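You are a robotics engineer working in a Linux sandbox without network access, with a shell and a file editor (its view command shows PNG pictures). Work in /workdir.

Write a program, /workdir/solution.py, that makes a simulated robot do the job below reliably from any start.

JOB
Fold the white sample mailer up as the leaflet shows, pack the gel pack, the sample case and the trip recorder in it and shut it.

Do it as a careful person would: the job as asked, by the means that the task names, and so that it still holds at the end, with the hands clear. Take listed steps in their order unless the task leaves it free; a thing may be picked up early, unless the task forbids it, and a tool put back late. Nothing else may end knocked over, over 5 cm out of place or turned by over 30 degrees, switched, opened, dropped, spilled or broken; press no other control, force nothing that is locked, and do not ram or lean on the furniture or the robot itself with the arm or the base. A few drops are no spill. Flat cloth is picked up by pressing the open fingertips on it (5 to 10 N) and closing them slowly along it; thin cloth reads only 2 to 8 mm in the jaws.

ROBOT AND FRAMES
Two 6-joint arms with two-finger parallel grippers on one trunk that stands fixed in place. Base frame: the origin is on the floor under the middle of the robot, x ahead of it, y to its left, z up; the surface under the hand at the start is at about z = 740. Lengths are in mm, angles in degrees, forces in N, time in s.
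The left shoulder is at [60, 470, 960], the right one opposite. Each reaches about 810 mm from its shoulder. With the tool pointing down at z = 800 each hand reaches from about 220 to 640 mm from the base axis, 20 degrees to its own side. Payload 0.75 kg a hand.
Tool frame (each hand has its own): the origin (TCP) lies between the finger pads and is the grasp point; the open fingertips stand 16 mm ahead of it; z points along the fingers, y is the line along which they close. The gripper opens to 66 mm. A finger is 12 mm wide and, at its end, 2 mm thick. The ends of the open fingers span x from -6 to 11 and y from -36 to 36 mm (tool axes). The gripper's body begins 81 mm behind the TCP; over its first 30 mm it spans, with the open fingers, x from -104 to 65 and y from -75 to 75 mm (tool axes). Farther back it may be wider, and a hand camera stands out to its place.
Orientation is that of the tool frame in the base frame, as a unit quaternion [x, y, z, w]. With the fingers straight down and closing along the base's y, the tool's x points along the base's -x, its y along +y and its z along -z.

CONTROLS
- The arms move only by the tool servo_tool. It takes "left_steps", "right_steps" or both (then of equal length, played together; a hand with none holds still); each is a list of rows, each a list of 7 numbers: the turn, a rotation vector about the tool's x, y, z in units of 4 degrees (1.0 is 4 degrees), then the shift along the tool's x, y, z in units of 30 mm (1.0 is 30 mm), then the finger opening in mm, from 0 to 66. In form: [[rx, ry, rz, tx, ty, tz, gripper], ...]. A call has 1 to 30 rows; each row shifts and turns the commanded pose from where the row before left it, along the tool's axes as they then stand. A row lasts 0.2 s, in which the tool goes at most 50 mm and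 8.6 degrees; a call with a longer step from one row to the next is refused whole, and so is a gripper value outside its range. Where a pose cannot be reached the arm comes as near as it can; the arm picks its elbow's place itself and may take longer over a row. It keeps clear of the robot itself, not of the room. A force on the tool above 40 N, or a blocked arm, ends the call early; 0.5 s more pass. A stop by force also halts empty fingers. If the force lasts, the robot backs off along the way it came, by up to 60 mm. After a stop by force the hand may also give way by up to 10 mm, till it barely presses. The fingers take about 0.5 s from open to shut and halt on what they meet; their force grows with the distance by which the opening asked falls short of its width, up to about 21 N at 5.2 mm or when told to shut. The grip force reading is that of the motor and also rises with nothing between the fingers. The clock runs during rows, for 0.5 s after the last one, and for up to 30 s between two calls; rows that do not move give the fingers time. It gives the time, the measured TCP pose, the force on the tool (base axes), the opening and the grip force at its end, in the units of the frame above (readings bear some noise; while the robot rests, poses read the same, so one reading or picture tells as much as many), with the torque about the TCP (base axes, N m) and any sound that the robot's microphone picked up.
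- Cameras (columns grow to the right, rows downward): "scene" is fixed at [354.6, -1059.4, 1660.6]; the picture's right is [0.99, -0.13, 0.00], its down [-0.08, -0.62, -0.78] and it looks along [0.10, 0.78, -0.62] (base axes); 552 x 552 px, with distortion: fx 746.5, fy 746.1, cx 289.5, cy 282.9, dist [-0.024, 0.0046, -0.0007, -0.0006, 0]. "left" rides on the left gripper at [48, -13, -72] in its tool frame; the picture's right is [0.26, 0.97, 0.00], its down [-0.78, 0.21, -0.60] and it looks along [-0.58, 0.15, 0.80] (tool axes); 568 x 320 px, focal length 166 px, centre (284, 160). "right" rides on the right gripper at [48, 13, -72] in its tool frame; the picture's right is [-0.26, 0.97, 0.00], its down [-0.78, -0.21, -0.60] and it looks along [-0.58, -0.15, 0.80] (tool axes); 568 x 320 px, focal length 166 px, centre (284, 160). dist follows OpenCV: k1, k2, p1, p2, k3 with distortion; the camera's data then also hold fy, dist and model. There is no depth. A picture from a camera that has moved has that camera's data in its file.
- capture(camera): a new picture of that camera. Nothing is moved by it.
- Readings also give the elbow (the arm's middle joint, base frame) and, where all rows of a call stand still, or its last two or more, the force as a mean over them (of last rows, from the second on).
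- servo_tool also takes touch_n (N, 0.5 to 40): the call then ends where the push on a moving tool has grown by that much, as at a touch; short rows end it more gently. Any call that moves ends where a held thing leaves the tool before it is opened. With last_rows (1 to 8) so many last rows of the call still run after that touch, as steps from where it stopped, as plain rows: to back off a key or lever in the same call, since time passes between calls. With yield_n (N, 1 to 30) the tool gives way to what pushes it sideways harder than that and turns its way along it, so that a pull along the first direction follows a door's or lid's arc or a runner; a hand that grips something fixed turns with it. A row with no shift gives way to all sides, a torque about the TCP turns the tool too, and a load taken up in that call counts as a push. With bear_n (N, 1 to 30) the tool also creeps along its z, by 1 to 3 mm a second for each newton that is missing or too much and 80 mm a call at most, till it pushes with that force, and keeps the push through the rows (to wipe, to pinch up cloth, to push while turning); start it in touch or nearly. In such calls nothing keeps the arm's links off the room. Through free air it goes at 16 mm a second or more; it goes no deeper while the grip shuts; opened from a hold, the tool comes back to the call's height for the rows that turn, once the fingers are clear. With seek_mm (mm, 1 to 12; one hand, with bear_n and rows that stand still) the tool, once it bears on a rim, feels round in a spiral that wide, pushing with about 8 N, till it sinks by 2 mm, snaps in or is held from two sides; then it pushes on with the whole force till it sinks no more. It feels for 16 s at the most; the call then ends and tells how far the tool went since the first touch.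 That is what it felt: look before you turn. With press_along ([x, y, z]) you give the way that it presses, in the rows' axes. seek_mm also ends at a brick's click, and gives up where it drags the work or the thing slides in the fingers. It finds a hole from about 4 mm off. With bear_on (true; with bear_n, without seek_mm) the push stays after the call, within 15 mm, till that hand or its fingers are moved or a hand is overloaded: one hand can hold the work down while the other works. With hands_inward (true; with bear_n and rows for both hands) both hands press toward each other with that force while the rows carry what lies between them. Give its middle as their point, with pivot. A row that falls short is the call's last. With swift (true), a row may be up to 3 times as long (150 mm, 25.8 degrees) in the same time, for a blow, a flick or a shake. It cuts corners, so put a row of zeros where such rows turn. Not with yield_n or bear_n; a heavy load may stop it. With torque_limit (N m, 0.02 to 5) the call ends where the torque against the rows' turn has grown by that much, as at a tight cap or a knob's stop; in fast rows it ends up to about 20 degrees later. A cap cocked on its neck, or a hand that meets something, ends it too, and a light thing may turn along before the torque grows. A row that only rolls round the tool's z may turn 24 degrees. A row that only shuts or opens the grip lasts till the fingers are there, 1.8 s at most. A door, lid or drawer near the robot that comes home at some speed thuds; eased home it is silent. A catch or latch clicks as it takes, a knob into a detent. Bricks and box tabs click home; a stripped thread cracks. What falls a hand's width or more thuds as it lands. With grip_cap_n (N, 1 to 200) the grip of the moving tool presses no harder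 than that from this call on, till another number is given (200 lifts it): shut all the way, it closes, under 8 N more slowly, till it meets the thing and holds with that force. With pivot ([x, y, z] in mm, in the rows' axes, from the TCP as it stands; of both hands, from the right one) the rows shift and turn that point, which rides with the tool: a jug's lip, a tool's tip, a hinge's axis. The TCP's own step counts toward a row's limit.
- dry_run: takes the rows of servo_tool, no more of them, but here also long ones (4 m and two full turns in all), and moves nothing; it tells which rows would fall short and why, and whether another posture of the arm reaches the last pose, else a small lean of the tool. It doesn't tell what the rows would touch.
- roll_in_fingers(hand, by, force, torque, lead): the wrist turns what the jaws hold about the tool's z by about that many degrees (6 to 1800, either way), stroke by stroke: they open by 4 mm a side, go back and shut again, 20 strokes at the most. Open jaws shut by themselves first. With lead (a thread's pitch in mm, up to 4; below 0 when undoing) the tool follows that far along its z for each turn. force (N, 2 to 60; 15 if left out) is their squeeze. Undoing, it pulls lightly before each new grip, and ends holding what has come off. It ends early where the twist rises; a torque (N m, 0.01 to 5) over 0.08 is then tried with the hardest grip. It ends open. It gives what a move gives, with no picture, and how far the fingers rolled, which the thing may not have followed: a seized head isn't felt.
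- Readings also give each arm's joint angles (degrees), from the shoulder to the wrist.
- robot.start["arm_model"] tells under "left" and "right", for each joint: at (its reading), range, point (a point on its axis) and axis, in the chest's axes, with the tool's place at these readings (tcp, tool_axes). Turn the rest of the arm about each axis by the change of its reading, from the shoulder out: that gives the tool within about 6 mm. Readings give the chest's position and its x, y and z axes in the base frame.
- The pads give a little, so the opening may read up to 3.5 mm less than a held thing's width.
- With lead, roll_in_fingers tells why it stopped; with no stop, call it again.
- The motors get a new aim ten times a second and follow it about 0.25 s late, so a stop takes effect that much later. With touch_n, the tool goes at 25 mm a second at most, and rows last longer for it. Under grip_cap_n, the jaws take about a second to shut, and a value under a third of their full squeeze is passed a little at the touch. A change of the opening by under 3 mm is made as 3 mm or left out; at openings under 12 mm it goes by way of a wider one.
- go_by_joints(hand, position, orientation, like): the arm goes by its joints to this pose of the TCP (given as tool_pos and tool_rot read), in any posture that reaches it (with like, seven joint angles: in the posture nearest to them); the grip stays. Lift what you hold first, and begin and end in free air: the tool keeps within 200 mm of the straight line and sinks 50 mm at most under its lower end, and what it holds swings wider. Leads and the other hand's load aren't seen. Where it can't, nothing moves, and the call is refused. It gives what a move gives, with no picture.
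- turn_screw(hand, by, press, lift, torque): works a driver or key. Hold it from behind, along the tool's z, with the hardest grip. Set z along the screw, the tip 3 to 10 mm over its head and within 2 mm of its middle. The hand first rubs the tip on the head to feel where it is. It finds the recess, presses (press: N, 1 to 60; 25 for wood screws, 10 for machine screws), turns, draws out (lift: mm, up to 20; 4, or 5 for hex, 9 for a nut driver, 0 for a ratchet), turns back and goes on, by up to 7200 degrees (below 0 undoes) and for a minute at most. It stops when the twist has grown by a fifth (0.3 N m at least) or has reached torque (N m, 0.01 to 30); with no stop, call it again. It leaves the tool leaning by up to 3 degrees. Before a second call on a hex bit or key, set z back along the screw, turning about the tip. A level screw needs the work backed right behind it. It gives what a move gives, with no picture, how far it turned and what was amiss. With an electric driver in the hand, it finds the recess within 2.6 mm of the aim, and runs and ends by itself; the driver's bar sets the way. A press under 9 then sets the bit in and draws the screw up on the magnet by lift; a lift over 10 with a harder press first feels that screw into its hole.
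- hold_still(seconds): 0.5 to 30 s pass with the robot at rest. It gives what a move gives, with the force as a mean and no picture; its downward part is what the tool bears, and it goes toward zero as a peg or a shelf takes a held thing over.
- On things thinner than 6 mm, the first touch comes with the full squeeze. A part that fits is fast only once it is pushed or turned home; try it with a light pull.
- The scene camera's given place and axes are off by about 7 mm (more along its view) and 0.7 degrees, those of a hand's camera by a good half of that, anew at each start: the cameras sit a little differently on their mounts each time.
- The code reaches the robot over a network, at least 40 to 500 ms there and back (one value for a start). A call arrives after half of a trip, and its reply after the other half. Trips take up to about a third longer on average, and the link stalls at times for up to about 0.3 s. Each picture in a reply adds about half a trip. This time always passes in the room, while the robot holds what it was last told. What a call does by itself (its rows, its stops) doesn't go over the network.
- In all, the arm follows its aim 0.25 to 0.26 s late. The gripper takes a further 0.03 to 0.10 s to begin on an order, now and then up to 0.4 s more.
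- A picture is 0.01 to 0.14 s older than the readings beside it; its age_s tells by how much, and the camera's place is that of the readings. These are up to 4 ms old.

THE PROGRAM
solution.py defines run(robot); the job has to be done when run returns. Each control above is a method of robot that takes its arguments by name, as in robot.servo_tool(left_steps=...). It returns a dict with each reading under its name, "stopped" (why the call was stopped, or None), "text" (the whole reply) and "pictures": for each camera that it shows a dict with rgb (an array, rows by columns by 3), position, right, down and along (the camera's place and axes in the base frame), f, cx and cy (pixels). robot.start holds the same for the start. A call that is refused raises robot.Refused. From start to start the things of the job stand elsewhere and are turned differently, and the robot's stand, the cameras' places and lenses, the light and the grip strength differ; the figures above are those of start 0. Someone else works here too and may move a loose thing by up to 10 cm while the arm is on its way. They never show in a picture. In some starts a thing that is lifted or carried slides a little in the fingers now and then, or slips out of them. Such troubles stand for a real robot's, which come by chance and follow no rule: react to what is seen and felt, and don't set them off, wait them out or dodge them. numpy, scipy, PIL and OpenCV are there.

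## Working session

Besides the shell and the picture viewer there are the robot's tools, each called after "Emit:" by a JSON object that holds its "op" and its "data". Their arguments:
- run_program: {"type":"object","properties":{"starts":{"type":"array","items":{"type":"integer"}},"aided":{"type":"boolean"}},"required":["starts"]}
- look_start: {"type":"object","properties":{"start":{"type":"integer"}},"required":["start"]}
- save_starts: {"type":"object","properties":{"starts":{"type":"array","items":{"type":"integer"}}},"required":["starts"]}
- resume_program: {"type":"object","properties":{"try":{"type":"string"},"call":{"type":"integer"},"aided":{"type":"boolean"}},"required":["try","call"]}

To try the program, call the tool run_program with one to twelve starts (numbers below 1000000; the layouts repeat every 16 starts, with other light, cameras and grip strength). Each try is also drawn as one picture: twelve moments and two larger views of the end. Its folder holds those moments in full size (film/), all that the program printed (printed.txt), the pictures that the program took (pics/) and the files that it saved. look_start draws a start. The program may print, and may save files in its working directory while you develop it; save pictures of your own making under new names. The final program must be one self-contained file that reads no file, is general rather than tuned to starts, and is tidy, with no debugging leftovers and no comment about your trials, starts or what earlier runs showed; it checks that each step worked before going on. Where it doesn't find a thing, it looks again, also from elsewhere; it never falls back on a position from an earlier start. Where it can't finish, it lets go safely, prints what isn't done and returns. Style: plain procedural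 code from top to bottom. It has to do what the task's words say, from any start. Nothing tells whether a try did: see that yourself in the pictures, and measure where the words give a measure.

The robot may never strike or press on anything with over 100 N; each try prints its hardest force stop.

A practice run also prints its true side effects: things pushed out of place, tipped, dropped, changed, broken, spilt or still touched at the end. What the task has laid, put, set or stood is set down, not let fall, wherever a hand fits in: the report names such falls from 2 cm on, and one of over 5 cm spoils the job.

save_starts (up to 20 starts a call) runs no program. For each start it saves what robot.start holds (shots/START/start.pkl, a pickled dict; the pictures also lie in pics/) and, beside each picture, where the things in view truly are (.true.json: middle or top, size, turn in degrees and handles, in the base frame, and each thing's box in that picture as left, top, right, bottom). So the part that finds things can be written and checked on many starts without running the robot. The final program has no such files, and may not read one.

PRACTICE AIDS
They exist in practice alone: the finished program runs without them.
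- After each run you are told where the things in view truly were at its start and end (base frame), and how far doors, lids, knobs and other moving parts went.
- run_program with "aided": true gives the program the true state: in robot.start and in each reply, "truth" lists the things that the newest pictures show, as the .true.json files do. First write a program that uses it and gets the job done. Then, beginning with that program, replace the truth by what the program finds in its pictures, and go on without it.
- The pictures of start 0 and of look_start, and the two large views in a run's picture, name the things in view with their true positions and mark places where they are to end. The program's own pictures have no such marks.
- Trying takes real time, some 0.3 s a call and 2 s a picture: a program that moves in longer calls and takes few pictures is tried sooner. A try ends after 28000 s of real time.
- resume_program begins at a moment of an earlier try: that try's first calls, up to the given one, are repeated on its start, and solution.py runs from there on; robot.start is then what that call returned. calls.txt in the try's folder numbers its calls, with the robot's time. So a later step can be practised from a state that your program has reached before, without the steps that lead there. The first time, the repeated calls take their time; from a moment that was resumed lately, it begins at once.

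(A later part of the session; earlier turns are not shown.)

Emit:
{"op": "run_program", "data": {"starts": [96,97,98,99,100,101,102,103,105,108,109,110]}}

```text
start 96: the program ran to its end; ended at 1239 s after 465 calls; force stops 0; side effects: none; picture: runs/069_start96/film.png
truly, at the start (base frame, mm): white sample mailer middle [473.0, -107.0, 741.0], turned 6.0 degrees; gel pack middle [532.0, 362.0, 751.0], turned 54.0 degrees; white sample mailer inside top [473.0, -106.0, 743.0], turned 6.0 degrees; sample case middle [680.0, -339.0, 752.0], turned 163.0 degrees; trip recorder middle [451.0, -367.0, 749.0], turned -35.0 degrees; white sample mailer left lid wing middle [355.0, 35.0, 741.0], turned to 0.0 degrees (shut 90.0, open 0.0); white sample mailer left back ear middle [353.0, -42.0, 741.0], turned to 0.0 degrees (shut 90.0, open 0.0); white sample mailer left front ear middle [370.0, -199.0, 741.0], turned to -0.0 degrees (shut 90.0, open 0.0); white sample mailer lid flap middle [450.0, 111.0, 741.0], turned to 0.0 degrees (shut 90.0, open 0.0); white sample mailer lid middle [457.0, 43.0, 741.0], turned to -0.0 degrees (shut 90.0, open 0.0); white sample mailer inner wall middle [487.0, -234.0, 741.0], turned to 0.0 degrees (shut 90.0, open 0.0); white sample mailer wall top middle [484.0, -210.0, 741.0], turned to -0.0 degrees (shut 90.0, open 0.0); white sample mailer front wall middle [482.0, -185.0, 741.0], turned to -0.0 degrees (shut 90.0, open 0.0); white sample mailer back wall middle [465.0, -30.0, 741.0], turned to -0.0 degrees (shut 90.0, open 0.0); white sample mailer left side middle [361.0, -119.0, 741.0], turned to 0.0 degrees (shut 90.0, open 0.0); white sample mailer right lid wing middle [559.0, 56.0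, 741.0], turned to 0.0 degrees (shut 90.0, open 0.0)
truly, at the end (base frame, mm): white sample mailer middle [426.0, -52.0, 741.0], turned -2.0 degrees; gel pack middle [377.0, -44.0, 754.0], turned -2.0 degrees; white sample mailer inside top [427.0, -51.0, 743.0], turned -2.0 degrees; sample case middle [423.0, -48.0, 755.0], turned -2.0 degrees; trip recorder middle [478.0, -47.0, 752.0], turned 178.0 degrees; white sample mailer wall top middle [425.0, -106.0, 785.0], turned to 89.2 degrees (shut 90.0, open 0.0); white sample mailer front wall middle [424.0, -109.0, 763.0], turned to 89.3 degrees (shut 90.0, open 0.0); white sample mailer inner wall middle [425.0, -102.0, 763.0], turned to 89.9 degrees (shut 90.0, open 0.0); white sample mailer left side middle [335.0, -49.0, 763.0], turned to 89.8 degrees (shut 90.0, open 0.0); white sample mailer lid middle [427.0, -46.0, 781.0], turned to 95.9 degrees (shut 90.0, open 0.0); white sample mailer left back ear middle [361.0, 4.0, 763.0], turned to 89.4 degrees (shut 90.0, open 0.0); white sample mailer right lid wing middle [512.0, -50.0, 766.0], turned to 96.8 degrees (shut 90.0, open 0.0); white sample mailer right side middle [518.0, -56.0, 763.0], turned to 89.8 degrees (shut 90.0, open 0.0); white sample mailer back wall middle [428.0, 5.0, 763.0], turned to 87.8 degrees (shut 90.0, open 0.0); white sample mailer right back ear middle [495.0, -1.0, 763.0], turned to 89.4 degrees (shut 90.0, open 0.0)
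truly, parts that move: white sample mailer left lid wing turns from 90 (shut) to 0 (open) degrees: 0 at the start, 0 to 162.8 on the way, 94.5 at the end; white sample mailer left back ear turns from 90 (shut) to 0 (open) degrees: 0 at the start, -27.3 to 145.7 on the way, 89.4 at the end; white sample mailer left front ear turns from 90 (shut) to 0 (open) degrees: -0 at the start, -27.4 to 146.4 on the way, 89.5 at the end; white sample mailer lid flap turns from 90 (shut) to 0 (open) degrees: 0 at the start, 0 to 105 on the way, 83.7 at the end; white sample mailer lid turns from 90 (shut) to 0 (open) degrees: -0 at the start, -0.1 to 95.9 on the way, 95.9 at the end; white sample mailer inner wall turns from 90 (shut) to 0 (open) degrees: 0 at the start, -1.1 to 112.4 on the way, 89.9 at the end; white sample mailer wall top turns from 90 (shut) to 0 (open) degrees: -0 at the start, -0.4 to 98 on the way, 89.2 at the end; white sample mailer front wall turns from 90 (shut) to 0 (open) degrees: -0 at the start, -0.1 to 91.8 on the way, 89.3 at the end
The mailer is folded, packed and shut.

start 97: the program ran to its end; ended at 1414 s after 536 calls; force stops 0; side effects: none; picture: runs/069_start97/film.png
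truly, at the start (base frame, mm): white sample mailer middle [312.0, -12.0, 741.0], turned -83.0 degrees; gel pack middle [385.0, 304.0, 751.0], turned 99.0 degrees; white sample mailer inside top [313.0, -11.0, 743.0], turned -83.0 degrees; sample case middle [434.0, -217.0, 752.0], turned 81.0 degrees; trip recorder middle [324.0, -229.0, 749.0], turned -121.0 degrees; white sample mailer left back ear middle [375.0, 110.0, 741.0], turned to 0.0 degrees (shut 90.0, open 0.0); white sample mailer left side middle [298.0, 101.0, 741.0], turned to 0.0 degrees (shut 90.0, open 0.0); white sample mailer right back ear middle [402.0, -114.0, 741.0], turned to 0.0 degrees (shut 90.0, open 0.0); white sample mailer right side middle [326.0, -124.0, 741.0], turned to 0.0 degrees (shut 90.0, open 0.0); white sample mailer back wall middle [389.0, -2.0, 741.0], turned to -0.0 degrees (shut 90.0, open 0.0); white sample mailer left lid wing middle [452.0, 109.0, 741.0], turned to 0.0 degrees (shut 90.0, open 0.0); white sample mailer right lid wing middle [477.0, -95.0, 741.0], turned to 0.0 degrees (shut 90.0, open 0.0); white sample mailer left front ear middle [218.0, 91.0, 741.0], turned to -0.0 degrees (shut 90.0, open 0.0); white sample mailer lid middle [462.0, 7.0, 741.0], turned to -0.0 degrees (shut 90.0, open 0.0); white sample mailer front wall middle [234.0, -21.0, 741.0], turned to -0.0 degrees (shut 90.0, open 0.0); white sample mailer right front ear middle [246.0, -134.0, 741.0], turned to -0.0 degrees (shut 90.0, open 0.0)
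truly, at the end (base frame, mm): white sample mailer middle [438.0, -51.0, 741.0], turned 0.0 degrees; gel pack middle [386.0, -44.0, 754.0], turned -1.0 degrees; white sample mailer inside top [438.0, -50.0, 743.0], turned 0.0 degrees; sample case middle [432.0, -45.0, 755.0], turned -1.0 degrees; trip recorder middle [486.0, -44.0, 752.0], turned 178.0 degrees; white sample mailer wall top middle [437.0, -105.0, 785.0], turned to 88.9 degrees (shut 90.0, open 0.0); white sample mailer front wall middle [437.0, -108.0, 763.0], turned to 89.3 degrees (shut 90.0, open 0.0); white sample mailer inner wall middle [437.0, -101.0, 764.0], turned to 90.1 degrees (shut 90.0, open 0.0); white sample mailer left side middle [346.0, -51.0, 763.0], turned to 89.8 degrees (shut 90.0, open 0.0); white sample mailer lid middle [438.0, -45.0, 781.0], turned to 96.0 degrees (shut 90.0, open 0.0); white sample mailer left back ear middle [370.0, 2.0, 763.0], turned to 89.4 degrees (shut 90.0, open 0.0); white sample mailer right lid wing middle [524.0, -46.0, 766.0], turned to 93.5 degrees (shut 90.0, open 0.0); white sample mailer right side middle [529.0, -52.0, 763.0], turned to 89.8 degrees (shut 90.0, open 0.0); white sample mailer back wall middle [438.0, 6.0, 763.0], turned to 87.5 degrees (shut 90.0, open 0.0); white sample mailer right back ear middle [505.0, 2.0, 763.0], turned to 89.4 degrees (shut 90.0, open 0.0)
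truly, parts that move: white sample mailer left back ear turns from 90 (shut) to 0 (open) degrees: 0 at the start, -27.9 to 146.4 on the way, 89.4 at the end; white sample mailer left side turns from 90 (shut) to 0 (open) degrees: 0 at the start, 0 to 146.1 on the way, 89.8 at the end; white sample mailer right back ear turns from 90 (shut) to 0 (open) degrees: 0 at the start, -27.9 to 144.9 on the way, 89.4 at the end; white sample mailer right side turns from 90 (shut) to 0 (open) degrees: 0 at the start, 0 to 146.6 on the way, 89.8 at the end; white sample mailer back wall turns from 90 (shut) to 0 (open) degrees: -0 at the start, -1 to 90.6 on the way, 87.5 at the end; white sample mailer left lid wing turns from 90 (shut) to 0 (open) degrees: 0 at the start, 0 to 162.3 on the way, 93.6 at the end; white sample mailer right lid wing turns from 90 (shut) to 0 (open) degrees: 0 at the start, 0 to 161.7 on the way, 93.5 at the end; white sample mailer left front ear turns from 90 (shut) to 0 (open) degrees: -0 at the start, -27.9 to 145.7 on the way, 89.5 at the end
Trouble: the left hand does not reach [786. 215. 841.].
The mailer is folded, packed and shut.

start 98: the program ran to its end; ended at 1403 s after 539 calls; force stops 0; side effects: none; picture: runs/069_start98/film.png
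truly, at the start (base frame, mm): white sample mailer middle [400.0, -3.0, 741.0], turned 147.0 degrees; gel pack middle [484.0, 297.0, 751.0], turned -129.0 degrees; white sample mailer inside top [399.0, -5.0, 743.0], turned 147.0 degrees; sample case middle [455.0, -279.0, 752.0], turned 175.0 degrees; trip recorder middle [326.0, -295.0, 749.0], turned 158.0 degrees; white sample mailer left lid wing middle [402.0, -188.0, 741.0], turned to 0.0 degrees (shut 90.0, open 0.0); white sample mailer left back ear middle [452.0, -130.0, 741.0], turned to 0.0 degrees (shut 90.0, open 0.0); white sample mailer lid flap middle [280.0, -188.0, 741.0], turned to 0.0 degrees (shut 90.0, open 0.0); white sample mailer lid middle [318.0, -130.0, 741.0], turned to -0.0 degrees (shut 90.0, open 0.0); white sample mailer back wall middle [357.0, -69.0, 741.0], turned to -0.0 degrees (shut 90.0, open 0.0); white sample mailer right side middle [305.0, 58.0, 741.0], turned to 0.0 degrees (shut 90.0, open 0.0); white sample mailer left side middle [495.0, -65.0, 741.0], turned to 0.0 degrees (shut 90.0, open 0.0); white sample mailer right front ear middle [349.0, 125.0, 741.0], turned to -0.0 degrees (shut 90.0, open 0.0); white sample mailer right back ear middle [263.0, -7.0, 741.0], turned to 0.0 degrees (shut 90.0, open 0.0); white sample mailer right lid wing middle [230.0, -77.0, 741.0], turned to 0.0 degrees (shut 90.0, open 0.0); white sample mailer front wall middle [442.0, 62.0, 741.0], turned to -0.0 degrees (shut 90.0, open 0.0)
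truly, at the end (base frame, mm): white sample mailer middle [427.0, -48.0, 741.0], turned -2.0 degrees; gel pack middle [374.0, -38.0, 754.0], turned 177.0 degrees; white sample mailer inside top [427.0, -46.0, 743.0], turned -2.0 degrees; sample case middle [426.0, -41.0, 755.0], turned -6.0 degrees; trip recorder middle [483.0, -40.0, 752.0], turned -4.0 degrees; white sample mailer wall top middle [425.0, -101.0, 785.0], turned to 87.3 degrees (shut 90.0, open 0.0); white sample mailer left front ear middle [361.0, -99.0, 763.0], turned to 89.5 degrees (shut 90.0, open 0.0); white sample mailer front wall middle [425.0, -104.0, 763.0], turned to 89.3 degrees (shut 90.0, open 0.0); white sample mailer inner wall middle [425.0, -97.0, 764.0], turned to 91.8 degrees (shut 90.0, open 0.0); white sample mailer lid flap middle [426.0, -93.0, 761.0], turned to 83.6 degrees (shut 90.0, open 0.0); white sample mailer left side middle [336.0, -44.0, 763.0], turned to 89.8 degrees (shut 90.0, open 0.0); white sample mailer left lid wing middle [341.0, -39.0, 766.0], turned to 92.4 degrees (shut 90.0, open 0.0); white sample mailer lid middle [428.0, -41.0, 781.0], turned to 95.9 degrees (shut 90.0, open 0.0); white sample mailer left back ear middle [362.0, 8.0, 763.0], turned to 89.4 degrees (shut 90.0, open 0.0); white sample mailer right side middle [519.0, -51.0, 763.0], turned to 89.8 degrees (shut 90.0, open 0.0); white sample mailer right lid wing middle [513.0, -46.0, 766.0], turned to 95.6 degrees (shut 90.0, open 0.0)
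truly, parts that move: white sample mailer left lid wing turns from 90 (shut) to 0 (open) degrees: 0 at the start, 0 to 159.1 on the way, 92.4 at the end; white sample mailer left back ear turns from 90 (shut) to 0 (open) degrees: 0 at the start, -24.7 to 145.7 on the way, 89.4 at the end; white sample mailer lid flap turns from 90 (shut) to 0 (open) degrees: 0 at the start, 0 to 105 on the way, 83.6 at the end; white sample mailer lid turns from 90 (shut) to 0 (open) degrees: -0 at the start, -0.2 to 95.9 on the way, 95.9 at the end; white sample mailer back wall turns from 90 (shut) to 0 (open) degrees: -0 at the start, -1.4 to 90.7 on the way, 87.7 at the end; white sample mailer right side turns from 90 (shut) to 0 (open) degrees: 0 at the start, 0 to 146.9 on the way, 89.8 at the end; white sample mailer left side turns from 90 (shut) to 0 (open) degrees: 0 at the start, 0 to 144.9 on the way, 89.8 at the end; white sample mailer right front ear turns from 90 (shut) to 0 (open) degrees: -0 at the start, -29.1 to 146.5 on the way, 89.5 at the end
The mailer is folded, packed and shut.

start 99: the program ran to its end; ended at 1264 s after 482 calls; force stops 0; side effects: none; picture: runs/069_start99/film.png
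truly, at the start (base frame, mm): white sample mailer middle [391.0, -35.0, 741.0], turned -17.0 degrees; gel pack middle [458.0, 293.0, 751.0], turned -65.0 degrees; white sample mailer inside top [391.0, -33.0, 743.0], turned -17.0 degrees; sample case middle [498.0, -301.0, 752.0], turned 46.0 degrees; trip recorder middle [362.0, -284.0, 749.0], turned -139.0 degrees; white sample mailer left lid wing middle [337.0, 142.0, 741.0], turned to 0.0 degrees (shut 90.0, open 0.0); white sample mailer left back ear middle [305.0, 72.0, 741.0], turned to 0.0 degrees (shut 90.0, open 0.0); white sample mailer lid middle [434.0, 110.0, 741.0], turned to -0.0 degrees (shut 90.0, open 0.0); white sample mailer back wall middle [413.0, 40.0, 741.0], turned to -0.0 degrees (shut 90.0, open 0.0); white sample mailer left side middle [282.0, -2.0, 741.0], turned to 0.0 degrees (shut 90.0, open 0.0); white sample mailer lid flap middle [454.0, 176.0, 741.0], turned to 0.0 degrees (shut 90.0, open 0.0); white sample mailer right lid wing middle [533.0, 83.0, 741.0], turned to 0.0 degrees (shut 90.0, open 0.0); white sample mailer inner wall middle [354.0, -157.0, 741.0], turned to 0.0 degrees (shut 90.0, open 0.0); white sample mailer left front ear middle [259.0, -79.0, 741.0], turned to -0.0 degrees (shut 90.0, open 0.0); white sample mailer right back ear middle [521.0, 7.0, 741.0], turned to 0.0 degrees (shut 90.0, open 0.0); white sample mailer wall top middle [361.0, -134.0, 741.0], turned to -0.0 degrees (shut 90.0, open 0.0)
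truly, at the end (base frame, mm): white sample mailer middle [422.0, -46.0, 741.0], turned -1.0 degrees; gel pack middle [369.0, -36.0, 754.0], turned 178.0 degrees; white sample mailer inside top [422.0, -45.0, 743.0], turned -1.0 degrees; sample case middle [415.0, -39.0, 755.0], turned -4.0 degrees; trip recorder middle [472.0, -41.0, 752.0], turned -2.0 degrees; white sample mailer wall top middle [420.0, -100.0, 784.0], turned to 91.2 degrees (shut 90.0, open 0.0); white sample mailer front wall middle [420.0, -103.0, 763.0], turned to 89.3 degrees (shut 90.0, open 0.0); white sample mailer inner wall middle [420.0, -96.0, 763.0], turned to 87.9 degrees (shut 90.0, open 0.0); white sample mailer left side middle [330.0, -44.0, 763.0], turned to 89.8 degrees (shut 90.0, open 0.0); white sample mailer left lid wing middle [336.0, -39.0, 766.0], turned to 96.1 degrees (shut 90.0, open 0.0); white sample mailer lid middle [422.0, -39.0, 782.0], turned to 95.8 degrees (shut 90.0, open 0.0); white sample mailer left back ear middle [356.0, 9.0, 763.0], turned to 89.3 degrees (shut 90.0, open 0.0); white sample mailer right side middle [513.0, -49.0, 763.0], turned to 89.8 degrees (shut 90.0, open 0.0); white sample mailer right lid wing middle [507.0, -43.0, 766.0], turned to 94.7 degrees (shut 90.0, open 0.0); white sample mailer back wall middle [423.0, 11.0, 763.0], turned to 87.3 degrees (shut 90.0, open 0.0); white sample mailer right back ear middle [490.0, 5.0, 763.0], turned to 89.3 degrees (shut 90.0, open 0.0)
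truly, parts that move: white sample mailer left lid wing turns from 90 (shut) to 0 (open) degrees: 0 at the start, 0 to 165.8 on the way, 96.1 at the end; white sample mailer left back ear turns from 90 (shut) to 0 (open) degrees: 0 at the start, -33.3 to 146.3 on the way, 89.3 at the end; white sample mailer lid turns from 90 (shut) to 0 (open) degrees: -0 at the start, -0.2 to 95.8 on the way, 95.8 at the end; white sample mailer back wall turns from 90 (shut) to 0 (open) degrees: -0 at the start, -0.8 to 90.6 on the way, 87.3 at the end; white sample mailer left side turns from 90 (shut) to 0 (open) degrees: 0 at the start, -0.1 to 147.8 on the way, 89.8 at the end; white sample mailer lid flap turns from 90 (shut) to 0 (open) degrees: 0 at the start, -0.1 to 105.8 on the way, 83.6 at the end; white sample mailer right lid wing turns from 90 (shut) to 0 (open) degrees: 0 at the start, 0 to 162.8 on the way, 94.7 at the end; white sample mailer inner wall turns from 90 (shut) to 0 (open) degrees: 0 at the start, -1 to 111.3 on the way, 87.9 at the end
The mailer is folded, packed and shut.

start 100: the program ran to its end; ended at 1335 s after 527 calls; force stops 0; side effects: none; picture: runs/069_start100/film.png
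truly, at the start (base frame, mm): white sample mailer middle [412.0, 45.0, 741.0], turned -176.0 degrees; gel pack middle [509.0, 309.0, 751.0], turned -161.0 degrees; white sample mailer inside top [413.0, 44.0, 743.0], turned -176.0 degrees; sample case middle [687.0, -293.0, 752.0], turned 123.0 degrees; trip recorder middle [435.0, -330.0, 749.0], turned 149.0 degrees; white sample mailer right front ear middle [295.0, 118.0, 741.0], turned to -0.0 degrees (shut 90.0, open 0.0); white sample mailer front wall middle [407.0, 124.0, 741.0], turned to -0.0 degrees (shut 90.0, open 0.0); white sample mailer wall top middle [406.0, 148.0, 741.0], turned to -0.0 degrees (shut 90.0, open 0.0); white sample mailer inner wall middle [404.0, 173.0, 741.0], turned to 0.0 degrees (shut 90.0, open 0.0); white sample mailer right side middle [300.0, 38.0, 741.0], turned to 0.0 degrees (shut 90.0, open 0.0); white sample mailer right back ear middle [305.0, -39.0, 741.0], turned to 0.0 degrees (shut 90.0, open 0.0); white sample mailer right lid wing middle [320.0, -115.0, 741.0], turned to 0.0 degrees (shut 90.0, open 0.0); white sample mailer back wall middle [418.0, -33.0, 741.0], turned to -0.0 degrees (shut 90.0, open 0.0); white sample mailer left front ear middle [520.0, 133.0, 741.0], turned to -0.0 degrees (shut 90.0, open 0.0); white sample mailer lid flap middle [427.0, -174.0, 741.0], turned to 0.0 degrees (shut 90.0, open 0.0); white sample mailer lid middle [422.0, -105.0, 741.0], turned to -0.0 degrees (shut 90.0, open 0.0)
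truly, at the end (base frame, mm): white sample mailer middle [420.0, -80.0, 741.0], turned -1.0 degrees; gel pack middle [368.0, -79.0, 754.0], turned 0.0 degrees; white sample mailer inside top [420.0, -78.0, 743.0], turned -1.0 degrees; sample case middle [413.0, -85.0, 755.0], turned -1.0 degrees; trip recorder middle [471.0, -76.0, 752.0], turned 0.0 degrees; white sample mailer wall top middle [419.0, -133.0, 785.0], turned to 88.4 degrees (shut 90.0, open 0.0); white sample mailer lid flap middle [419.0, -123.0, 791.0], turned to 92.2 degrees (shut 90.0, open 0.0); white sample mailer front wall middle [419.0, -137.0, 763.0], turned to 89.3 degrees (shut 90.0, open 0.0); white sample mailer inner wall middle [419.0, -129.0, 764.0], turned to 90.7 degrees (shut 90.0, open 0.0); white sample mailer left side middle [328.0, -79.0, 763.0], turned to 89.0 degrees (shut 90.0, open 0.0); white sample mailer lid middle [420.0, -70.0, 796.0], turned to 81.2 degrees (shut 90.0, open 0.0); white sample mailer right lid wing middle [506.0, -77.0, 782.0], turned to 94.5 degrees (shut 90.0, open 0.0); white sample mailer left back ear middle [353.0, -25.0, 763.0], turned to 89.2 degrees (shut 90.0, open 0.0); white sample mailer right side middle [512.0, -81.0, 763.0], turned to 89.0 degrees (shut 90.0, open 0.0); white sample mailer back wall middle [421.0, -21.0, 763.0], turned to 85.7 degrees (shut 90.0, open 0.0); white sample mailer right back ear middle [488.0, -27.0, 763.0], turned to 89.2 degrees (shut 90.0, open 0.0)
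truly, parts that move: white sample mailer right front ear turns from 90 (shut) to 0 (open) degrees: -0 at the start, -27.9 to 147 on the way, 89.5 at the end; white sample mailer front wall turns from 90 (shut) to 0 (open) degrees: -0 at the start, -0.1 to 91.8 on the way, 89.3 at the end; white sample mailer wall top turns from 90 (shut) to 0 (open) degrees: -0 at the start, -0.1 to 98.1 on the way, 88.4 at the end; white sample mailer inner wall turns from 90 (shut) to 0 (open) degrees: 0 at the start, -1.5 to 110.7 on the way, 90.7 at the end; white sample mailer right side turns from 90 (shut) to 0 (open) degrees: 0 at the start, 0 to 146.4 on the way, 89 at the end; white sample mailer right back ear turns from 90 (shut) to 0 (open) degrees: 0 at the start, -27.9 to 146.8 on the way, 89.2 at the end; white sample mailer right lid wing turns from 90 (shut) to 0 (open) degrees: 0 at the start, 0 to 161.5 on the way, 94.5 at the end; white sample mailer back wall turns from 90 (shut) to 0 (open) degrees: -0 at the start, -0.6 to 90.7 on the way, 85.7 at the end
The mailer is folded, packed and shut.

start 101: the program ran to its end; ended at 1360 s after 501 calls; force stops 0; side effects: none; picture: runs/069_start101/film.png
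truly, at the start (base frame, mm): white sample mailer middle [461.0, -30.0, 741.0], turned -9.0 degrees; gel pack middle [395.0, 380.0, 751.0], turned -162.0 degrees; white sample mailer inside top [461.0, -28.0, 743.0], turned -9.0 degrees; sample case middle [540.0, -251.0, 752.0], turned 103.0 degrees; trip recorder middle [274.0, -225.0, 749.0], turned -16.0 degrees; white sample mailer left front ear middle [337.0, -92.0, 741.0], turned to -0.0 degrees (shut 90.0, open 0.0); white sample mailer inner wall middle [441.0, -156.0, 741.0], turned to 0.0 degrees (shut 90.0, open 0.0); white sample mailer wall top middle [445.0, -132.0, 741.0], turned to -0.0 degrees (shut 90.0, open 0.0); white sample mailer front wall middle [449.0, -107.0, 741.0], turned to -0.0 degrees (shut 90.0, open 0.0); white sample mailer left side middle [349.0, -12.0, 741.0], turned to 0.0 degrees (shut 90.0, open 0.0); white sample mailer left back ear middle [361.0, 64.0, 741.0], turned to 0.0 degrees (shut 90.0, open 0.0); white sample mailer left lid wing middle [383.0, 138.0, 741.0], turned to 0.0 degrees (shut 90.0, open 0.0); white sample mailer right front ear middle [560.0, -127.0, 741.0], turned to -0.0 degrees (shut 90.0, open 0.0); white sample mailer back wall middle [473.0, 47.0, 741.0], turned to -0.0 degrees (shut 90.0, open 0.0); white sample mailer lid middle [484.0, 120.0, 741.0], turned to -0.0 degrees (shut 90.0, open 0.0); white sample mailer right side middle [573.0, -47.0, 741.0], turned to 0.0 degrees (shut 90.0, open 0.0)
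truly, at the end (base frame, mm): white sample mailer middle [436.0, -52.0, 741.0], turned 1.0 degrees; gel pack middle [380.0, -45.0, 754.0], turned -2.0 degrees; white sample mailer inside top [436.0, -50.0, 743.0], turned 1.0 degrees; sample case middle [426.0, -47.0, 755.0], turned -2.0 degrees; trip recorder middle [482.0, -44.0, 752.0], turned 179.0 degrees; white sample mailer wall top middle [436.0, -105.0, 785.0], turned to 88.5 degrees (shut 90.0, open 0.0); white sample mailer front wall middle [436.0, -109.0, 763.0], turned to 89.3 degrees (shut 90.0, open 0.0); white sample mailer inner wall middle [436.0, -101.0, 764.0], turned to 90.5 degrees (shut 90.0, open 0.0); white sample mailer left side middle [344.0, -53.0, 763.0], turned to 89.8 degrees (shut 90.0, open 0.0); white sample mailer lid middle [436.0, -45.0, 782.0], turned to 95.3 degrees (shut 90.0, open 0.0); white sample mailer left back ear middle [368.0, 1.0, 763.0], turned to 89.3 degrees (shut 90.0, open 0.0); white sample mailer back wall middle [435.0, 6.0, 763.0], turned to 87.2 degrees (shut 90.0, open 0.0); white sample mailer right lid wing middle [521.0, -45.0, 767.0], turned to 96.2 degrees (shut 90.0, open 0.0); white sample mailer right side middle [527.0, -51.0, 763.0], turned to 89.8 degrees (shut 90.0, open 0.0); white sample mailer right back ear middle [502.0, 3.0, 763.0], turned to 89.3 degrees (shut 90.0, open 0.0)
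truly, parts that move: white sample mailer left front ear turns from 90 (shut) to 0 (open) degrees: -0 at the start, -35 to 145.9 on the way, 89.5 at the end; white sample mailer inner wall turns from 90 (shut) to 0 (open) degrees: 0 at the start, -1.2 to 111.8 on the way, 90.5 at the end; white sample mailer wall top turns from 90 (shut) to 0 (open) degrees: -0 at the start, -1.6 to 98.1 on the way, 88.5 at the end; white sample mailer front wall turns from 90 (shut) to 0 (open) degrees: -0 at the start, -0.1 to 91.9 on the way, 89.3 at the end; white sample mailer left side turns from 90 (shut) to 0 (open) degrees: 0 at the start, 0 to 148.2 on the way, 89.8 at the end; white sample mailer left back ear turns from 90 (shut) to 0 (open) degrees: 0 at the start, -35 to 145.7 on the way, 89.3 at the end; white sample mailer left lid wing turns from 90 (shut) to 0 (open) degrees: 0 at the start, 0 to 161.9 on the way, 94 at the end; white sample mailer right front ear turns from 90 (shut) to 0 (open) degrees: -0 at the start, -26.5 to 146.8 on the way, 89.5 at the end
The mailer is folded, packed and shut.

start 102: the program ran to its end; ended at 1617 s after 545 calls; force stops 0; side effects: none; picture: runs/069_start102/film.png
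truly, at the start (base frame, mm): white sample mailer middle [419.0, 45.0, 741.0], turned -156.0 degrees; gel pack middle [404.0, 300.0, 751.0], turned 131.0 degrees; white sample mailer inside top [419.0, 44.0, 743.0], turned -156.0 degrees; sample case middle [384.0, -262.0, 752.0], turned -138.0 degrees; trip recorder middle [487.0, -329.0, 749.0], turned -108.0 degrees; white sample mailer wall top middle [378.0, 140.0, 741.0], turned to -0.0 degrees (shut 90.0, open 0.0); white sample mailer front wall middle [388.0, 117.0, 741.0], turned to -0.0 degrees (shut 90.0, open 0.0); white sample mailer inner wall middle [368.0, 162.0, 741.0], turned to 0.0 degrees (shut 90.0, open 0.0); white sample mailer right front ear middle [283.0, 74.0, 741.0], turned to -0.0 degrees (shut 90.0, open 0.0); white sample mailer right side middle [315.0, 0.0, 741.0], turned to 0.0 degrees (shut 90.0, open 0.0); white sample mailer right lid wing middle [386.0, -137.0, 741.0], turned to 0.0 degrees (shut 90.0, open 0.0); white sample mailer right back ear middle [346.0, -71.0, 741.0], turned to 0.0 degrees (shut 90.0, open 0.0); white sample mailer left front ear middle [490.0, 164.0, 741.0], turned to -0.0 degrees (shut 90.0, open 0.0); white sample mailer back wall middle [450.0, -27.0, 741.0], turned to -0.0 degrees (shut 90.0, open 0.0); white sample mailer left side middle [523.0, 90.0, 741.0], turned to 0.0 degrees (shut 90.0, open 0.0); white sample mailer lid middle [479.0, -93.0, 741.0], turned to -0.0 degrees (shut 90.0, open 0.0)
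truly, at the end (base frame, mm): white sample mailer middle [424.0, -54.0, 741.0], turned -2.0 degrees; gel pack middle [376.0, -45.0, 754.0], turned -2.0 degrees; white sample mailer inside top [424.0, -53.0, 743.0], turned -2.0 degrees; sample case middle [423.0, -49.0, 755.0], turned -4.0 degrees; trip recorder middle [477.0, -47.0, 752.0], turned 178.0 degrees; white sample mailer wall top middle [423.0, -108.0, 784.0], turned to 91.0 degrees (shut 90.0, open 0.0); white sample mailer front wall middle [423.0, -111.0, 763.0], turned to 89.3 degrees (shut 90.0, open 0.0); white sample mailer inner wall middle [423.0, -104.0, 763.0], turned to 88.0 degrees (shut 90.0, open 0.0); white sample mailer left side middle [333.0, -51.0, 763.0], turned to 89.8 degrees (shut 90.0, open 0.0); white sample mailer left lid wing middle [339.0, -46.0, 766.0], turned to 96.8 degrees (shut 90.0, open 0.0); white sample mailer lid middle [425.0, -47.0, 781.0], turned to 95.9 degrees (shut 90.0, open 0.0); white sample mailer left back ear middle [359.0, 1.0, 763.0], turned to 89.4 degrees (shut 90.0, open 0.0); white sample mailer right side middle [516.0, -57.0, 763.0], turned to 89.8 degrees (shut 90.0, open 0.0); white sample mailer right lid wing middle [510.0, -52.0, 766.0], turned to 94.1 degrees (shut 90.0, open 0.0); white sample mailer back wall middle [426.0, 3.0, 763.0], turned to 87.5 degrees (shut 90.0, open 0.0); white sample mailer right back ear middle [493.0, -3.0, 763.0], turned to 89.4 degrees (shut 90.0, open 0.0)
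truly, parts that move: white sample mailer wall top turns from 90 (shut) to 0 (open) degrees: -0 at the start, -0.1 to 97.9 on the way, 91 at the end; white sample mailer front wall turns from 90 (shut) to 0 (open) degrees: -0 at the start, -0.1 to 92.1 on the way, 89.3 at the end; white sample mailer inner wall turns from 90 (shut) to 0 (open) degrees: 0 at the start, 0 to 111 on the way, 88 at the end; white sample mailer right front ear turns from 90 (shut) to 0 (open) degrees: -0 at the start, -28.5 to 146.4 on the way, 89.5 at the end; white sample mailer right side turns from 90 (shut) to 0 (open) degrees: 0 at the start, 0 to 146.7 on the way, 89.8 at the end; white sample mailer right lid wing turns from 90 (shut) to 0 (open) degrees: 0 at the start, 0 to 161.4 on the way, 94.1 at the end; white sample mailer right back ear turns from 90 (shut) to 0 (open) degrees: 0 at the start, -28.4 to 146.5 on the way, 89.4 at the end; white sample mailer left front ear turns from 90 (shut) to 0 (open) degrees: -0 at the start, -28.3 to 146.7 on the way, 89.5 at the end
Trouble: the left side does not stay folded.
The mailer is folded, packed and shut.

start 103: the program ran to its end; ended at 1476 s after 545 calls; force stops 0; side effects: none; picture: runs/069_start103/film.png
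truly, at the start (base frame, mm): white sample mailer middle [462.0, -33.0, 741.0], turned 80.0 degrees; gel pack middle [458.0, 300.0, 751.0], turned -63.0 degrees; white sample mailer inside top [461.0, -33.0, 743.0], turned 80.0 degrees; sample case middle [432.0, -278.0, 752.0], turned -121.0 degrees; trip recorder middle [518.0, -373.0, 749.0], turned -42.0 degrees; white sample mailer right lid wing middle [328.0, 94.0, 741.0], turned to 0.0 degrees (shut 90.0, open 0.0); white sample mailer right back ear middle [405.0, 92.0, 741.0], turned to 0.0 degrees (shut 90.0, open 0.0); white sample mailer lid middle [313.0, -7.0, 741.0], turned to -0.0 degrees (shut 90.0, open 0.0); white sample mailer back wall middle [385.0, -20.0, 741.0], turned to -0.0 degrees (shut 90.0, open 0.0); white sample mailer lid flap middle [246.0, 4.0, 741.0], turned to -0.0 degrees (shut 90.0, open 0.0); white sample mailer right side middle [482.0, 79.0, 741.0], turned to 0.0 degrees (shut 90.0, open 0.0); white sample mailer left lid wing middle [294.0, -108.0, 741.0], turned to 0.0 degrees (shut 90.0, open 0.0); white sample mailer left back ear middle [367.0, -131.0, 741.0], turned to 0.0 degrees (shut 90.0, open 0.0); white sample mailer right front ear middle [561.0, 65.0, 741.0], turned to -0.0 degrees (shut 90.0, open 0.0); white sample mailer left side middle [443.0, -144.0, 741.0], turned to 0.0 degrees (shut 90.0, open 0.0); white sample mailer front wall middle [540.0, -46.0, 741.0], turned to -0.0 degrees (shut 90.0, open 0.0)
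truly, at the end (base frame, mm): white sample mailer middle [431.0, -50.0, 741.0], turned 1.0 degrees; gel pack middle [383.0, -43.0, 754.0], turned -178.0 degrees; white sample mailer inside top [431.0, -49.0, 743.0], turned 1.0 degrees; sample case middle [432.0, -46.0, 755.0], turned -180.0 degrees; trip recorder middle [485.0, -42.0, 752.0], turned -179.0 degrees; white sample mailer left front ear middle [367.0, -105.0, 763.0], turned to 89.5 degrees (shut 90.0, open 0.0); white sample mailer wall top middle [432.0, -104.0, 785.0], turned to 89.9 degrees (shut 90.0, open 0.0); white sample mailer front wall middle [432.0, -107.0, 763.0], turned to 89.3 degrees (shut 90.0, open 0.0); white sample mailer inner wall middle [432.0, -100.0, 763.0], turned to 89.1 degrees (shut 90.0, open 0.0); white sample mailer left side middle [339.0, -52.0, 763.0], turned to 89.8 degrees (shut 90.0, open 0.0); white sample mailer left lid wing middle [345.0, -47.0, 766.0], turned to 93.3 degrees (shut 90.0, open 0.0); white sample mailer lid middle [431.0, -43.0, 781.0], turned to 96.0 degrees (shut 90.0, open 0.0); white sample mailer left back ear middle [363.0, 2.0, 763.0], turned to 89.3 degrees (shut 90.0, open 0.0); white sample mailer right lid wing middle [517.0, -43.0, 766.0], turned to 92.7 degrees (shut 90.0, open 0.0); white sample mailer right side middle [522.0, -49.0, 763.0], turned to 89.8 degrees (shut 90.0, open 0.0); white sample mailer back wall middle [430.0, 7.0, 763.0], turned to 87.3 degrees (shut 90.0, open 0.0)
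truly, parts that move: white sample mailer right lid wing turns from 90 (shut) to 0 (open) degrees: 0 at the start, -0.6 to 160.6 on the way, 92.7 at the end; white sample mailer right back ear turns from 90 (shut) to 0 (open) degrees: 0 at the start, -27.9 to 146.2 on the way, 89.3 at the end; white sample mailer lid turns from 90 (shut) to 0 (open) degrees: -0 at the start, -0.2 to 96 on the way, 96 at the end; white sample mailer back wall turns from 90 (shut) to 0 (open) degrees: -0 at the start, -1.2 to 90.6 on the way, 87.3 at the end; white sample mailer lid flap turns from 90 (shut) to 0 (open) degrees: -0 at the start, -0 to 106.2 on the way, 83.4 at the end; white sample mailer right side turns from 90 (shut) to 0 (open) degrees: 0 at the start, 0 to 146.6 on the way, 89.8 at the end; white sample mailer left lid wing turns from 90 (shut) to 0 (open) degrees: 0 at the start, 0 to 161.8 on the way, 93.3 at the end; white sample mailer left back ear turns from 90 (shut) to 0 (open) degrees: 0 at the start, -29 to 145.7 on the way, 89.3 at the end
The mailer is folded, packed and shut.

start 105: the program ran to its end; ended at 1331 s after 529 calls; force stops 0; side effects: none; picture: runs/069_start105/film.png
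truly, at the start (base frame, mm): white sample mailer middle [446.0, 132.0, 741.0], turned 178.0 degrees; gel pack middle [332.0, 322.0, 751.0], turned 46.0 degrees; white sample mailer inside top [446.0, 130.0, 743.0], turned 178.0 degrees; sample case middle [635.0, -225.0, 752.0], turned -142.0 degrees; white sample mailer right side middle [333.0, 137.0, 741.0], turned to 0.0 degrees (shut 90.0, open 0.0); white sample mailer right back ear middle [330.0, 59.0, 741.0], turned to 0.0 degrees (shut 90.0, open 0.0); white sample mailer right front ear middle [336.0, 217.0, 741.0], turned to -0.0 degrees (shut 90.0, open 0.0); white sample mailer back wall middle [443.0, 54.0, 741.0], turned to -0.0 degrees (shut 90.0, open 0.0); white sample mailer front wall middle [449.0, 210.0, 741.0], turned to -0.0 degrees (shut 90.0, open 0.0); white sample mailer right lid wing middle [337.0, -17.0, 741.0], turned to 0.0 degrees (shut 90.0, open 0.0); white sample mailer wall top middle [450.0, 235.0, 741.0], turned to -0.0 degrees (shut 90.0, open 0.0); white sample mailer lid flap middle [437.0, -88.0, 741.0], turned to 0.0 degrees (shut 90.0, open 0.0); white sample mailer inner wall middle [451.0, 260.0, 741.0], turned to 0.0 degrees (shut 90.0, open 0.0); white sample mailer lid middle [440.0, -19.0, 741.0], turned to -0.0 degrees (shut 90.0, open 0.0); white sample mailer left side middle [559.0, 127.0, 741.0], turned to 0.0 degrees (shut 90.0, open 0.0); white sample mailer left back ear middle [556.0, 50.0, 741.0], turned to 0.0 degrees (shut 90.0, open 0.0)
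truly, at the end (base frame, mm): white sample mailer middle [425.0, -57.0, 741.0], turned -1.0 degrees; gel pack middle [374.0, -47.0, 754.0], turned 180.0 degrees; white sample mailer inside top [425.0, -55.0, 743.0], turned -1.0 degrees; sample case middle [422.0, -52.0, 755.0], turned -1.0 degrees; trip recorder middle [475.0, -49.0, 752.0], turned -180.0 degrees; white sample mailer wall top middle [424.0, -110.0, 784.0], turned to 91.4 degrees (shut 90.0, open 0.0); white sample mailer front wall middle [424.0, -114.0, 763.0], turned to 89.3 degrees (shut 90.0, open 0.0); white sample mailer inner wall middle [424.0, -106.0, 763.0], turned to 87.7 degrees (shut 90.0, open 0.0); white sample mailer left side middle [333.0, -55.0, 763.0], turned to 89.8 degrees (shut 90.0, open 0.0); white sample mailer left lid wing middle [339.0, -49.0, 766.0], turned to 94.1 degrees (shut 90.0, open 0.0); white sample mailer lid middle [425.0, -50.0, 781.0], turned to 96.0 degrees (shut 90.0, open 0.0); white sample mailer left back ear middle [359.0, -2.0, 763.0], turned to 89.3 degrees (shut 90.0, open 0.0); white sample mailer right side middle [517.0, -59.0, 763.0], turned to 89.8 degrees (shut 90.0, open 0.0); white sample mailer back wall middle [426.0, 1.0, 763.0], turned to 87.3 degrees (shut 90.0, open 0.0); white sample mailer right back ear middle [493.0, -5.0, 763.0], turned to 89.3 degrees (shut 90.0, open 0.0)
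truly, parts that move: white sample mailer right side turns from 90 (shut) to 0 (open) degrees: 0 at the start, -0.1 to 145.4 on the way, 89.8 at the end; white sample mailer right back ear turns from 90 (shut) to 0 (open) degrees: 0 at the start, -26.2 to 145.9 on the way, 89.3 at the end; white sample mailer right front ear turns from 90 (shut) to 0 (open) degrees: -0 at the start, -26.3 to 146.6 on the way, 89.5 at the end; white sample mailer back wall turns from 90 (shut) to 0 (open) degrees: -0 at the start, -1.9 to 90.6 on the way, 87.3 at the end; white sample mailer front wall turns from 90 (shut) to 0 (open) degrees: -0 at the start, -0.1 to 92 on the way, 89.3 at the end; white sample mailer right lid wing turns from 90 (shut) to 0 (open) degrees: 0 at the start, 0 to 163.7 on the way, 95 at the end; white sample mailer wall top turns from 90 (shut) to 0 (open) degrees: -0 at the start, -0.1 to 98.2 on the way, 91.4 at the end; white sample mailer lid flap turns from 90 (shut) to 0 (open) degrees: 0 at the start, -0.1 to 105.3 on the way, 83.5 at the end
The mailer is folded, packed and shut.

start 108: the program ran to its end; ended at 1398 s after 534 calls; force stops 0; side effects: none; picture: runs/069_start108/film.png
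truly, at the start (base frame, mm): white sample mailer middle [429.0, 19.0, 741.0], turned 108.0 degrees; gel pack middle [340.0, 306.0, 751.0], turned 76.0 degrees; white sample mailer inside top [427.0, 19.0, 743.0], turned 108.0 degrees; sample case middle [416.0, -293.0, 752.0], turned -110.0 degrees; trip recorder middle [593.0, -223.0, 749.0], turned 85.0 degrees; white sample mailer left back ear middle [390.0, -112.0, 741.0], turned to 0.0 degrees (shut 90.0, open 0.0); white sample mailer left lid wing middle [314.0, -126.0, 741.0], turned to 0.0 degrees (shut 90.0, open 0.0); white sample mailer left side middle [464.0, -89.0, 741.0], turned to 0.0 degrees (shut 90.0, open 0.0); white sample mailer back wall middle [354.0, -5.0, 741.0], turned to -0.0 degrees (shut 90.0, open 0.0); white sample mailer lid middle [285.0, -28.0, 741.0], turned to -0.0 degrees (shut 90.0, open 0.0); white sample mailer left front ear middle [540.0, -63.0, 741.0], turned to -0.0 degrees (shut 90.0, open 0.0); white sample mailer right back ear middle [320.0, 102.0, 741.0], turned to 0.0 degrees (shut 90.0, open 0.0); white sample mailer lid flap middle [220.0, -49.0, 741.0], turned to 0.0 degrees (shut 90.0, open 0.0); white sample mailer right side middle [393.0, 127.0, 741.0], turned to 0.0 degrees (shut 90.0, open 0.0); white sample mailer right lid wing middle [251.0, 69.0, 741.0], turned to 0.0 degrees (shut 90.0, open 0.0); white sample mailer right front ear middle [470.0, 151.0, 741.0], turned to -0.0 degrees (shut 90.0, open 0.0)
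truly, at the end (base frame, mm): white sample mailer middle [422.0, -55.0, 741.0], turned -1.0 degrees; gel pack middle [372.0, -48.0, 754.0], turned -2.0 degrees; white sample mailer inside top [423.0, -54.0, 743.0], turned -1.0 degrees; sample case middle [418.0, -49.0, 755.0], turned 178.0 degrees; trip recorder middle [475.0, -51.0, 752.0], turned 178.0 degrees; white sample mailer wall top middle [421.0, -109.0, 785.0], turned to 84.8 degrees (shut 90.0, open 0.0); white sample mailer left front ear middle [357.0, -107.0, 763.0], turned to 89.5 degrees (shut 90.0, open 0.0); white sample mailer front wall middle [421.0, -112.0, 763.0], turned to 89.3 degrees (shut 90.0, open 0.0); white sample mailer inner wall middle [421.0, -105.0, 764.0], turned to 94.2 degrees (shut 90.0, open 0.0); white sample mailer left side middle [331.0, -54.0, 763.0], turned to 89.8 degrees (shut 90.0, open 0.0); white sample mailer lid middle [423.0, -48.0, 781.0], turned to 96.0 degrees (shut 90.0, open 0.0); white sample mailer left back ear middle [356.0, -1.0, 763.0], turned to 89.3 degrees (shut 90.0, open 0.0); white sample mailer right side middle [514.0, -57.0, 763.0], turned to 89.8 degrees (shut 90.0, open 0.0); white sample mailer right lid wing middle [508.0, -52.0, 766.0], turned to 94.3 degrees (shut 90.0, open 0.0); white sample mailer back wall middle [424.0, 2.0, 763.0], turned to 87.3 degrees (shut 90.0, open 0.0); white sample mailer right back ear middle [491.0, -3.0, 763.0], turned to 89.3 degrees (shut 90.0, open 0.0)
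truly, parts that move: white sample mailer left back ear turns from 90 (shut) to 0 (open) degrees: 0 at the start, -28 to 145.8 on the way, 89.3 at the end; white sample mailer left lid wing turns from 90 (shut) to 0 (open) degrees: 0 at the start, -0.5 to 162 on the way, 94 at the end; white sample mailer left side turns from 90 (shut) to 0 (open) degrees: 0 at the start, 0 to 146.6 on the way, 89.8 at the end; white sample mailer back wall turns from 90 (shut) to 0 (open) degrees: -0 at the start, -0.4 to 90.7 on the way, 87.3 at the end; white sample mailer lid turns from 90 (shut) to 0 (open) degrees: -0 at the start, -1.2 to 96 on the way, 96 at the end; white sample mailer left front ear turns from 90 (shut) to 0 (open) degrees: -0 at the start, -28 to 146.8 on the way, 89.5 at the end; white sample mailer right back ear turns from 90 (shut) to 0 (open) degrees: 0 at the start, -27.4 to 145.9 on the way, 89.3 at the end; white sample mailer lid flap turns from 90 (shut) to 0 (open) degrees: 0 at the start, 0 to 107.3 on the way, 83.5 at the end
The mailer is folded, packed and shut.

start 109: the program ran to its end; ended at 1341 s after 516 calls; force stops 0; side effects: none; picture: runs/069_start109/film.png
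truly, at the start (base frame, mm): white sample mailer middle [453.0, 56.0, 741.0], turned -169.0 degrees; gel pack middle [295.0, 309.0, 751.0], turned -47.0 degrees; white sample mailer inside top [453.0, 54.0, 743.0], turned -169.0 degrees; sample case middle [570.0, -323.0, 752.0], turned -99.0 degrees; trip recorder middle [516.0, -217.0, 749.0], turned 116.0 degrees; white sample mailer right front ear middle [326.0, 112.0, 741.0], turned to -0.0 degrees (shut 90.0, open 0.0); white sample mailer right side middle [342.0, 33.0, 741.0], turned to 0.0 degrees (shut 90.0, open 0.0); white sample mailer front wall middle [437.0, 132.0, 741.0], turned to -0.0 degrees (shut 90.0, open 0.0); white sample mailer wall top middle [432.0, 157.0, 741.0], turned to -0.0 degrees (shut 90.0, open 0.0); white sample mailer inner wall middle [428.0, 181.0, 741.0], turned to 0.0 degrees (shut 90.0, open 0.0); white sample mailer right back ear middle [357.0, -43.0, 741.0], turned to 0.0 degrees (shut 90.0, open 0.0); white sample mailer back wall middle [468.0, -21.0, 741.0], turned to -0.0 degrees (shut 90.0, open 0.0); white sample mailer right lid wing middle [382.0, -115.0, 741.0], turned to 0.0 degrees (shut 90.0, open 0.0); white sample mailer left front ear middle [548.0, 156.0, 741.0], turned to -0.0 degrees (shut 90.0, open 0.0); white sample mailer left side middle [564.0, 78.0, 741.0], turned to 0.0 degrees (shut 90.0, open 0.0); white sample mailer lid middle [482.0, -93.0, 741.0], turned to -0.0 degrees (shut 90.0, open 0.0)
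truly, at the end (base frame, mm): white sample mailer middle [429.0, -53.0, 741.0], turned -1.0 degrees; gel pack middle [378.0, -45.0, 754.0], turned 178.0 degrees; white sample mailer inside top [429.0, -52.0, 743.0], turned -1.0 degrees; sample case middle [425.0, -46.0, 755.0], turned 177.0 degrees; trip recorder middle [478.0, -46.0, 752.0], turned -3.0 degrees; white sample mailer wall top middle [428.0, -107.0, 785.0], turned to 89.6 degrees (shut 90.0, open 0.0); white sample mailer left front ear middle [363.0, -105.0, 763.0], turned to 89.5 degrees (shut 90.0, open 0.0); white sample mailer front wall middle [428.0, -110.0, 763.0], turned to 89.3 degrees (shut 90.0, open 0.0); white sample mailer inner wall middle [428.0, -103.0, 763.0], turned to 89.4 degrees (shut 90.0, open 0.0); white sample mailer left side middle [337.0, -51.0, 763.0], turned to 89.8 degrees (shut 90.0, open 0.0); white sample mailer lid middle [429.0, -46.0, 782.0], turned to 95.8 degrees (shut 90.0, open 0.0); white sample mailer left back ear middle [363.0, 1.0, 763.0], turned to 89.3 degrees (shut 90.0, open 0.0); white sample mailer right lid wing middle [515.0, -50.0, 766.0], turned to 94.5 degrees (shut 90.0, open 0.0); white sample mailer right side middle [520.0, -55.0, 763.0], turned to 89.8 degrees (shut 90.0, open 0.0); white sample mailer back wall middle [430.0, 4.0, 763.0], turned to 87.3 degrees (shut 90.0, open 0.0); white sample mailer right back ear middle [497.0, -1.0, 763.0], turned to 89.3 degrees (shut 90.0, open 0.0)
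truly, parts that move: white sample mailer right front ear turns from 90 (shut) to 0 (open) degrees: -0 at the start, -27.9 to 146.6 on the way, 89.5 at the end; white sample mailer right side turns from 90 (shut) to 0 (open) degrees: 0 at the start, 0 to 146.6 on the way, 89.8 at the end; white sample mailer front wall turns from 90 (shut) to 0 (open) degrees: -0 at the start, -0.1 to 92.1 on the way, 89.3 at the end; white sample mailer wall top turns from 90 (shut) to 0 (open) degrees: -0 at the start, -0.1 to 98.1 on the way, 89.6 at the end; white sample mailer inner wall turns from 90 (shut) to 0 (open) degrees: 0 at the start, 0 to 110.9 on the way, 89.4 at the end; white sample mailer right back ear turns from 90 (shut) to 0 (open) degrees: 0 at the start, -27.9 to 146.2 on the way, 89.3 at the end; white sample mailer back wall turns from 90 (shut) to 0 (open) degrees: -0 at the start, -0.7 to 90.7 on the way, 87.3 at the end; white sample mailer right lid wing turns from 90 (shut) to 0 (open) degrees: 0 at the start, 0 to 162.3 on the way, 94.5 at the end
The mailer is folded, packed and shut.

start 110: the program ran to its end; ended at 1431 s after 551 calls; force stops 1, the hardest at 40 N; side effects: none; picture: runs/069_start110/film.png
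truly, at the start (base frame, mm): white sample mailer middle [475.0, -53.0, 741.0], turned 122.0 degrees; gel pack middle [673.0, 328.0, 751.0], turned 135.0 degrees; white sample mailer inside top [473.0, -54.0, 743.0], turned 122.0 degrees; sample case middle [417.0, -357.0, 752.0], turned -85.0 degrees; trip recorder middle [660.0, -179.0, 749.0], turned -41.0 degrees; white sample mailer left lid wing middle [400.0, -222.0, 741.0], turned to 0.0 degrees (shut 90.0, open 0.0); white sample mailer lid middle [347.0, -134.0, 741.0], turned to -0.0 degrees (shut 90.0, open 0.0); white sample mailer lid flap middle [289.0, -171.0, 741.0], turned to 0.0 degrees (shut 90.0, open 0.0); white sample mailer right side middle [414.0, 42.0, 741.0], turned to 0.0 degrees (shut 90.0, open 0.0); white sample mailer right back ear middle [349.0, 1.0, 741.0], turned to 0.0 degrees (shut 90.0, open 0.0); white sample mailer left back ear middle [469.0, -190.0, 741.0], turned to 0.0 degrees (shut 90.0, open 0.0); white sample mailer back wall middle [408.0, -95.0, 741.0], turned to -0.0 degrees (shut 90.0, open 0.0); white sample mailer right front ear middle [482.0, 85.0, 741.0], turned to -0.0 degrees (shut 90.0, open 0.0); white sample mailer right lid wing middle [290.0, -49.0, 741.0], turned to 0.0 degrees (shut 90.0, open 0.0); white sample mailer left side middle [535.0, -149.0, 741.0], turned to 0.0 degrees (shut 90.0, open 0.0); white sample mailer front wall middle [541.0, -11.0, 741.0], turned to -0.0 degrees (shut 90.0, open 0.0)
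truly, at the end (base frame, mm): white sample mailer middle [434.0, -45.0, 741.0], turned 0.0 degrees; gel pack middle [381.0, -39.0, 754.0], turned -2.0 degrees; white sample mailer inside top [434.0, -44.0, 743.0], turned 0.0 degrees; sample case middle [426.0, -37.0, 755.0], turned 180.0 degrees; trip recorder middle [483.0, -38.0, 752.0], turned 176.0 degrees; white sample mailer wall top middle [435.0, -99.0, 784.0], turned to 91.6 degrees (shut 90.0, open 0.0); white sample mailer front wall middle [435.0, -102.0, 763.0], turned to 89.3 degrees (shut 90.0, open 0.0); white sample mailer inner wall middle [435.0, -95.0, 763.0], turned to 87.4 degrees (shut 90.0, open 0.0); white sample mailer left side middle [343.0, -46.0, 763.0], turned to 89.8 degrees (shut 90.0, open 0.0); white sample mailer lid middle [434.0, -38.0, 782.0], turned to 95.5 degrees (shut 90.0, open 0.0); white sample mailer left back ear middle [367.0, 8.0, 763.0], turned to 89.3 degrees (shut 90.0, open 0.0); white sample mailer back wall middle [434.0, 12.0, 763.0], turned to 87.3 degrees (shut 90.0, open 0.0); white sample mailer right side middle [526.0, -45.0, 763.0], turned to 89.8 degrees (shut 90.0, open 0.0); white sample mailer right back ear middle [501.0, 8.0, 763.0], turned to 89.3 degrees (shut 90.0, open 0.0)
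truly, parts that move: white sample mailer left lid wing turns from 90 (shut) to 0 (open) degrees: 0 at the start, 0 to 161.2 on the way, 93.6 at the end; white sample mailer lid turns from 90 (shut) to 0 (open) degrees: -0 at the start, -0.1 to 95.5 on the way, 95.5 at the end; white sample mailer lid flap turns from 90 (shut) to 0 (open) degrees: 0 at the start, 0 to 107.8 on the way, 84 at the end; white sample mailer right side turns from 90 (shut) to 0 (open) degrees: 0 at the start, -0.1 to 147.2 on the way, 89.8 at the end; white sample mailer right back ear turns from 90 (shut) to 0 (open) degrees: 0 at the start, -30.7 to 145.6 on the way, 89.3 at the end; white sample mailer left back ear turns from 90 (shut) to 0 (open) degrees: 0 at the start, -28.6 to 145.9 on the way, 89.3 at the end; white sample mailer back wall turns from 90 (shut) to 0 (open) degrees: -0 at the start, -1.2 to 90.6 on the way, 87.3 at the end; white sample mailer right front ear turns from 90 (shut) to 0 (open) degrees: -0 at the start, -30.8 to 146.4 on the way, 89.5 at the end
The mailer is folded, packed and shut.
```

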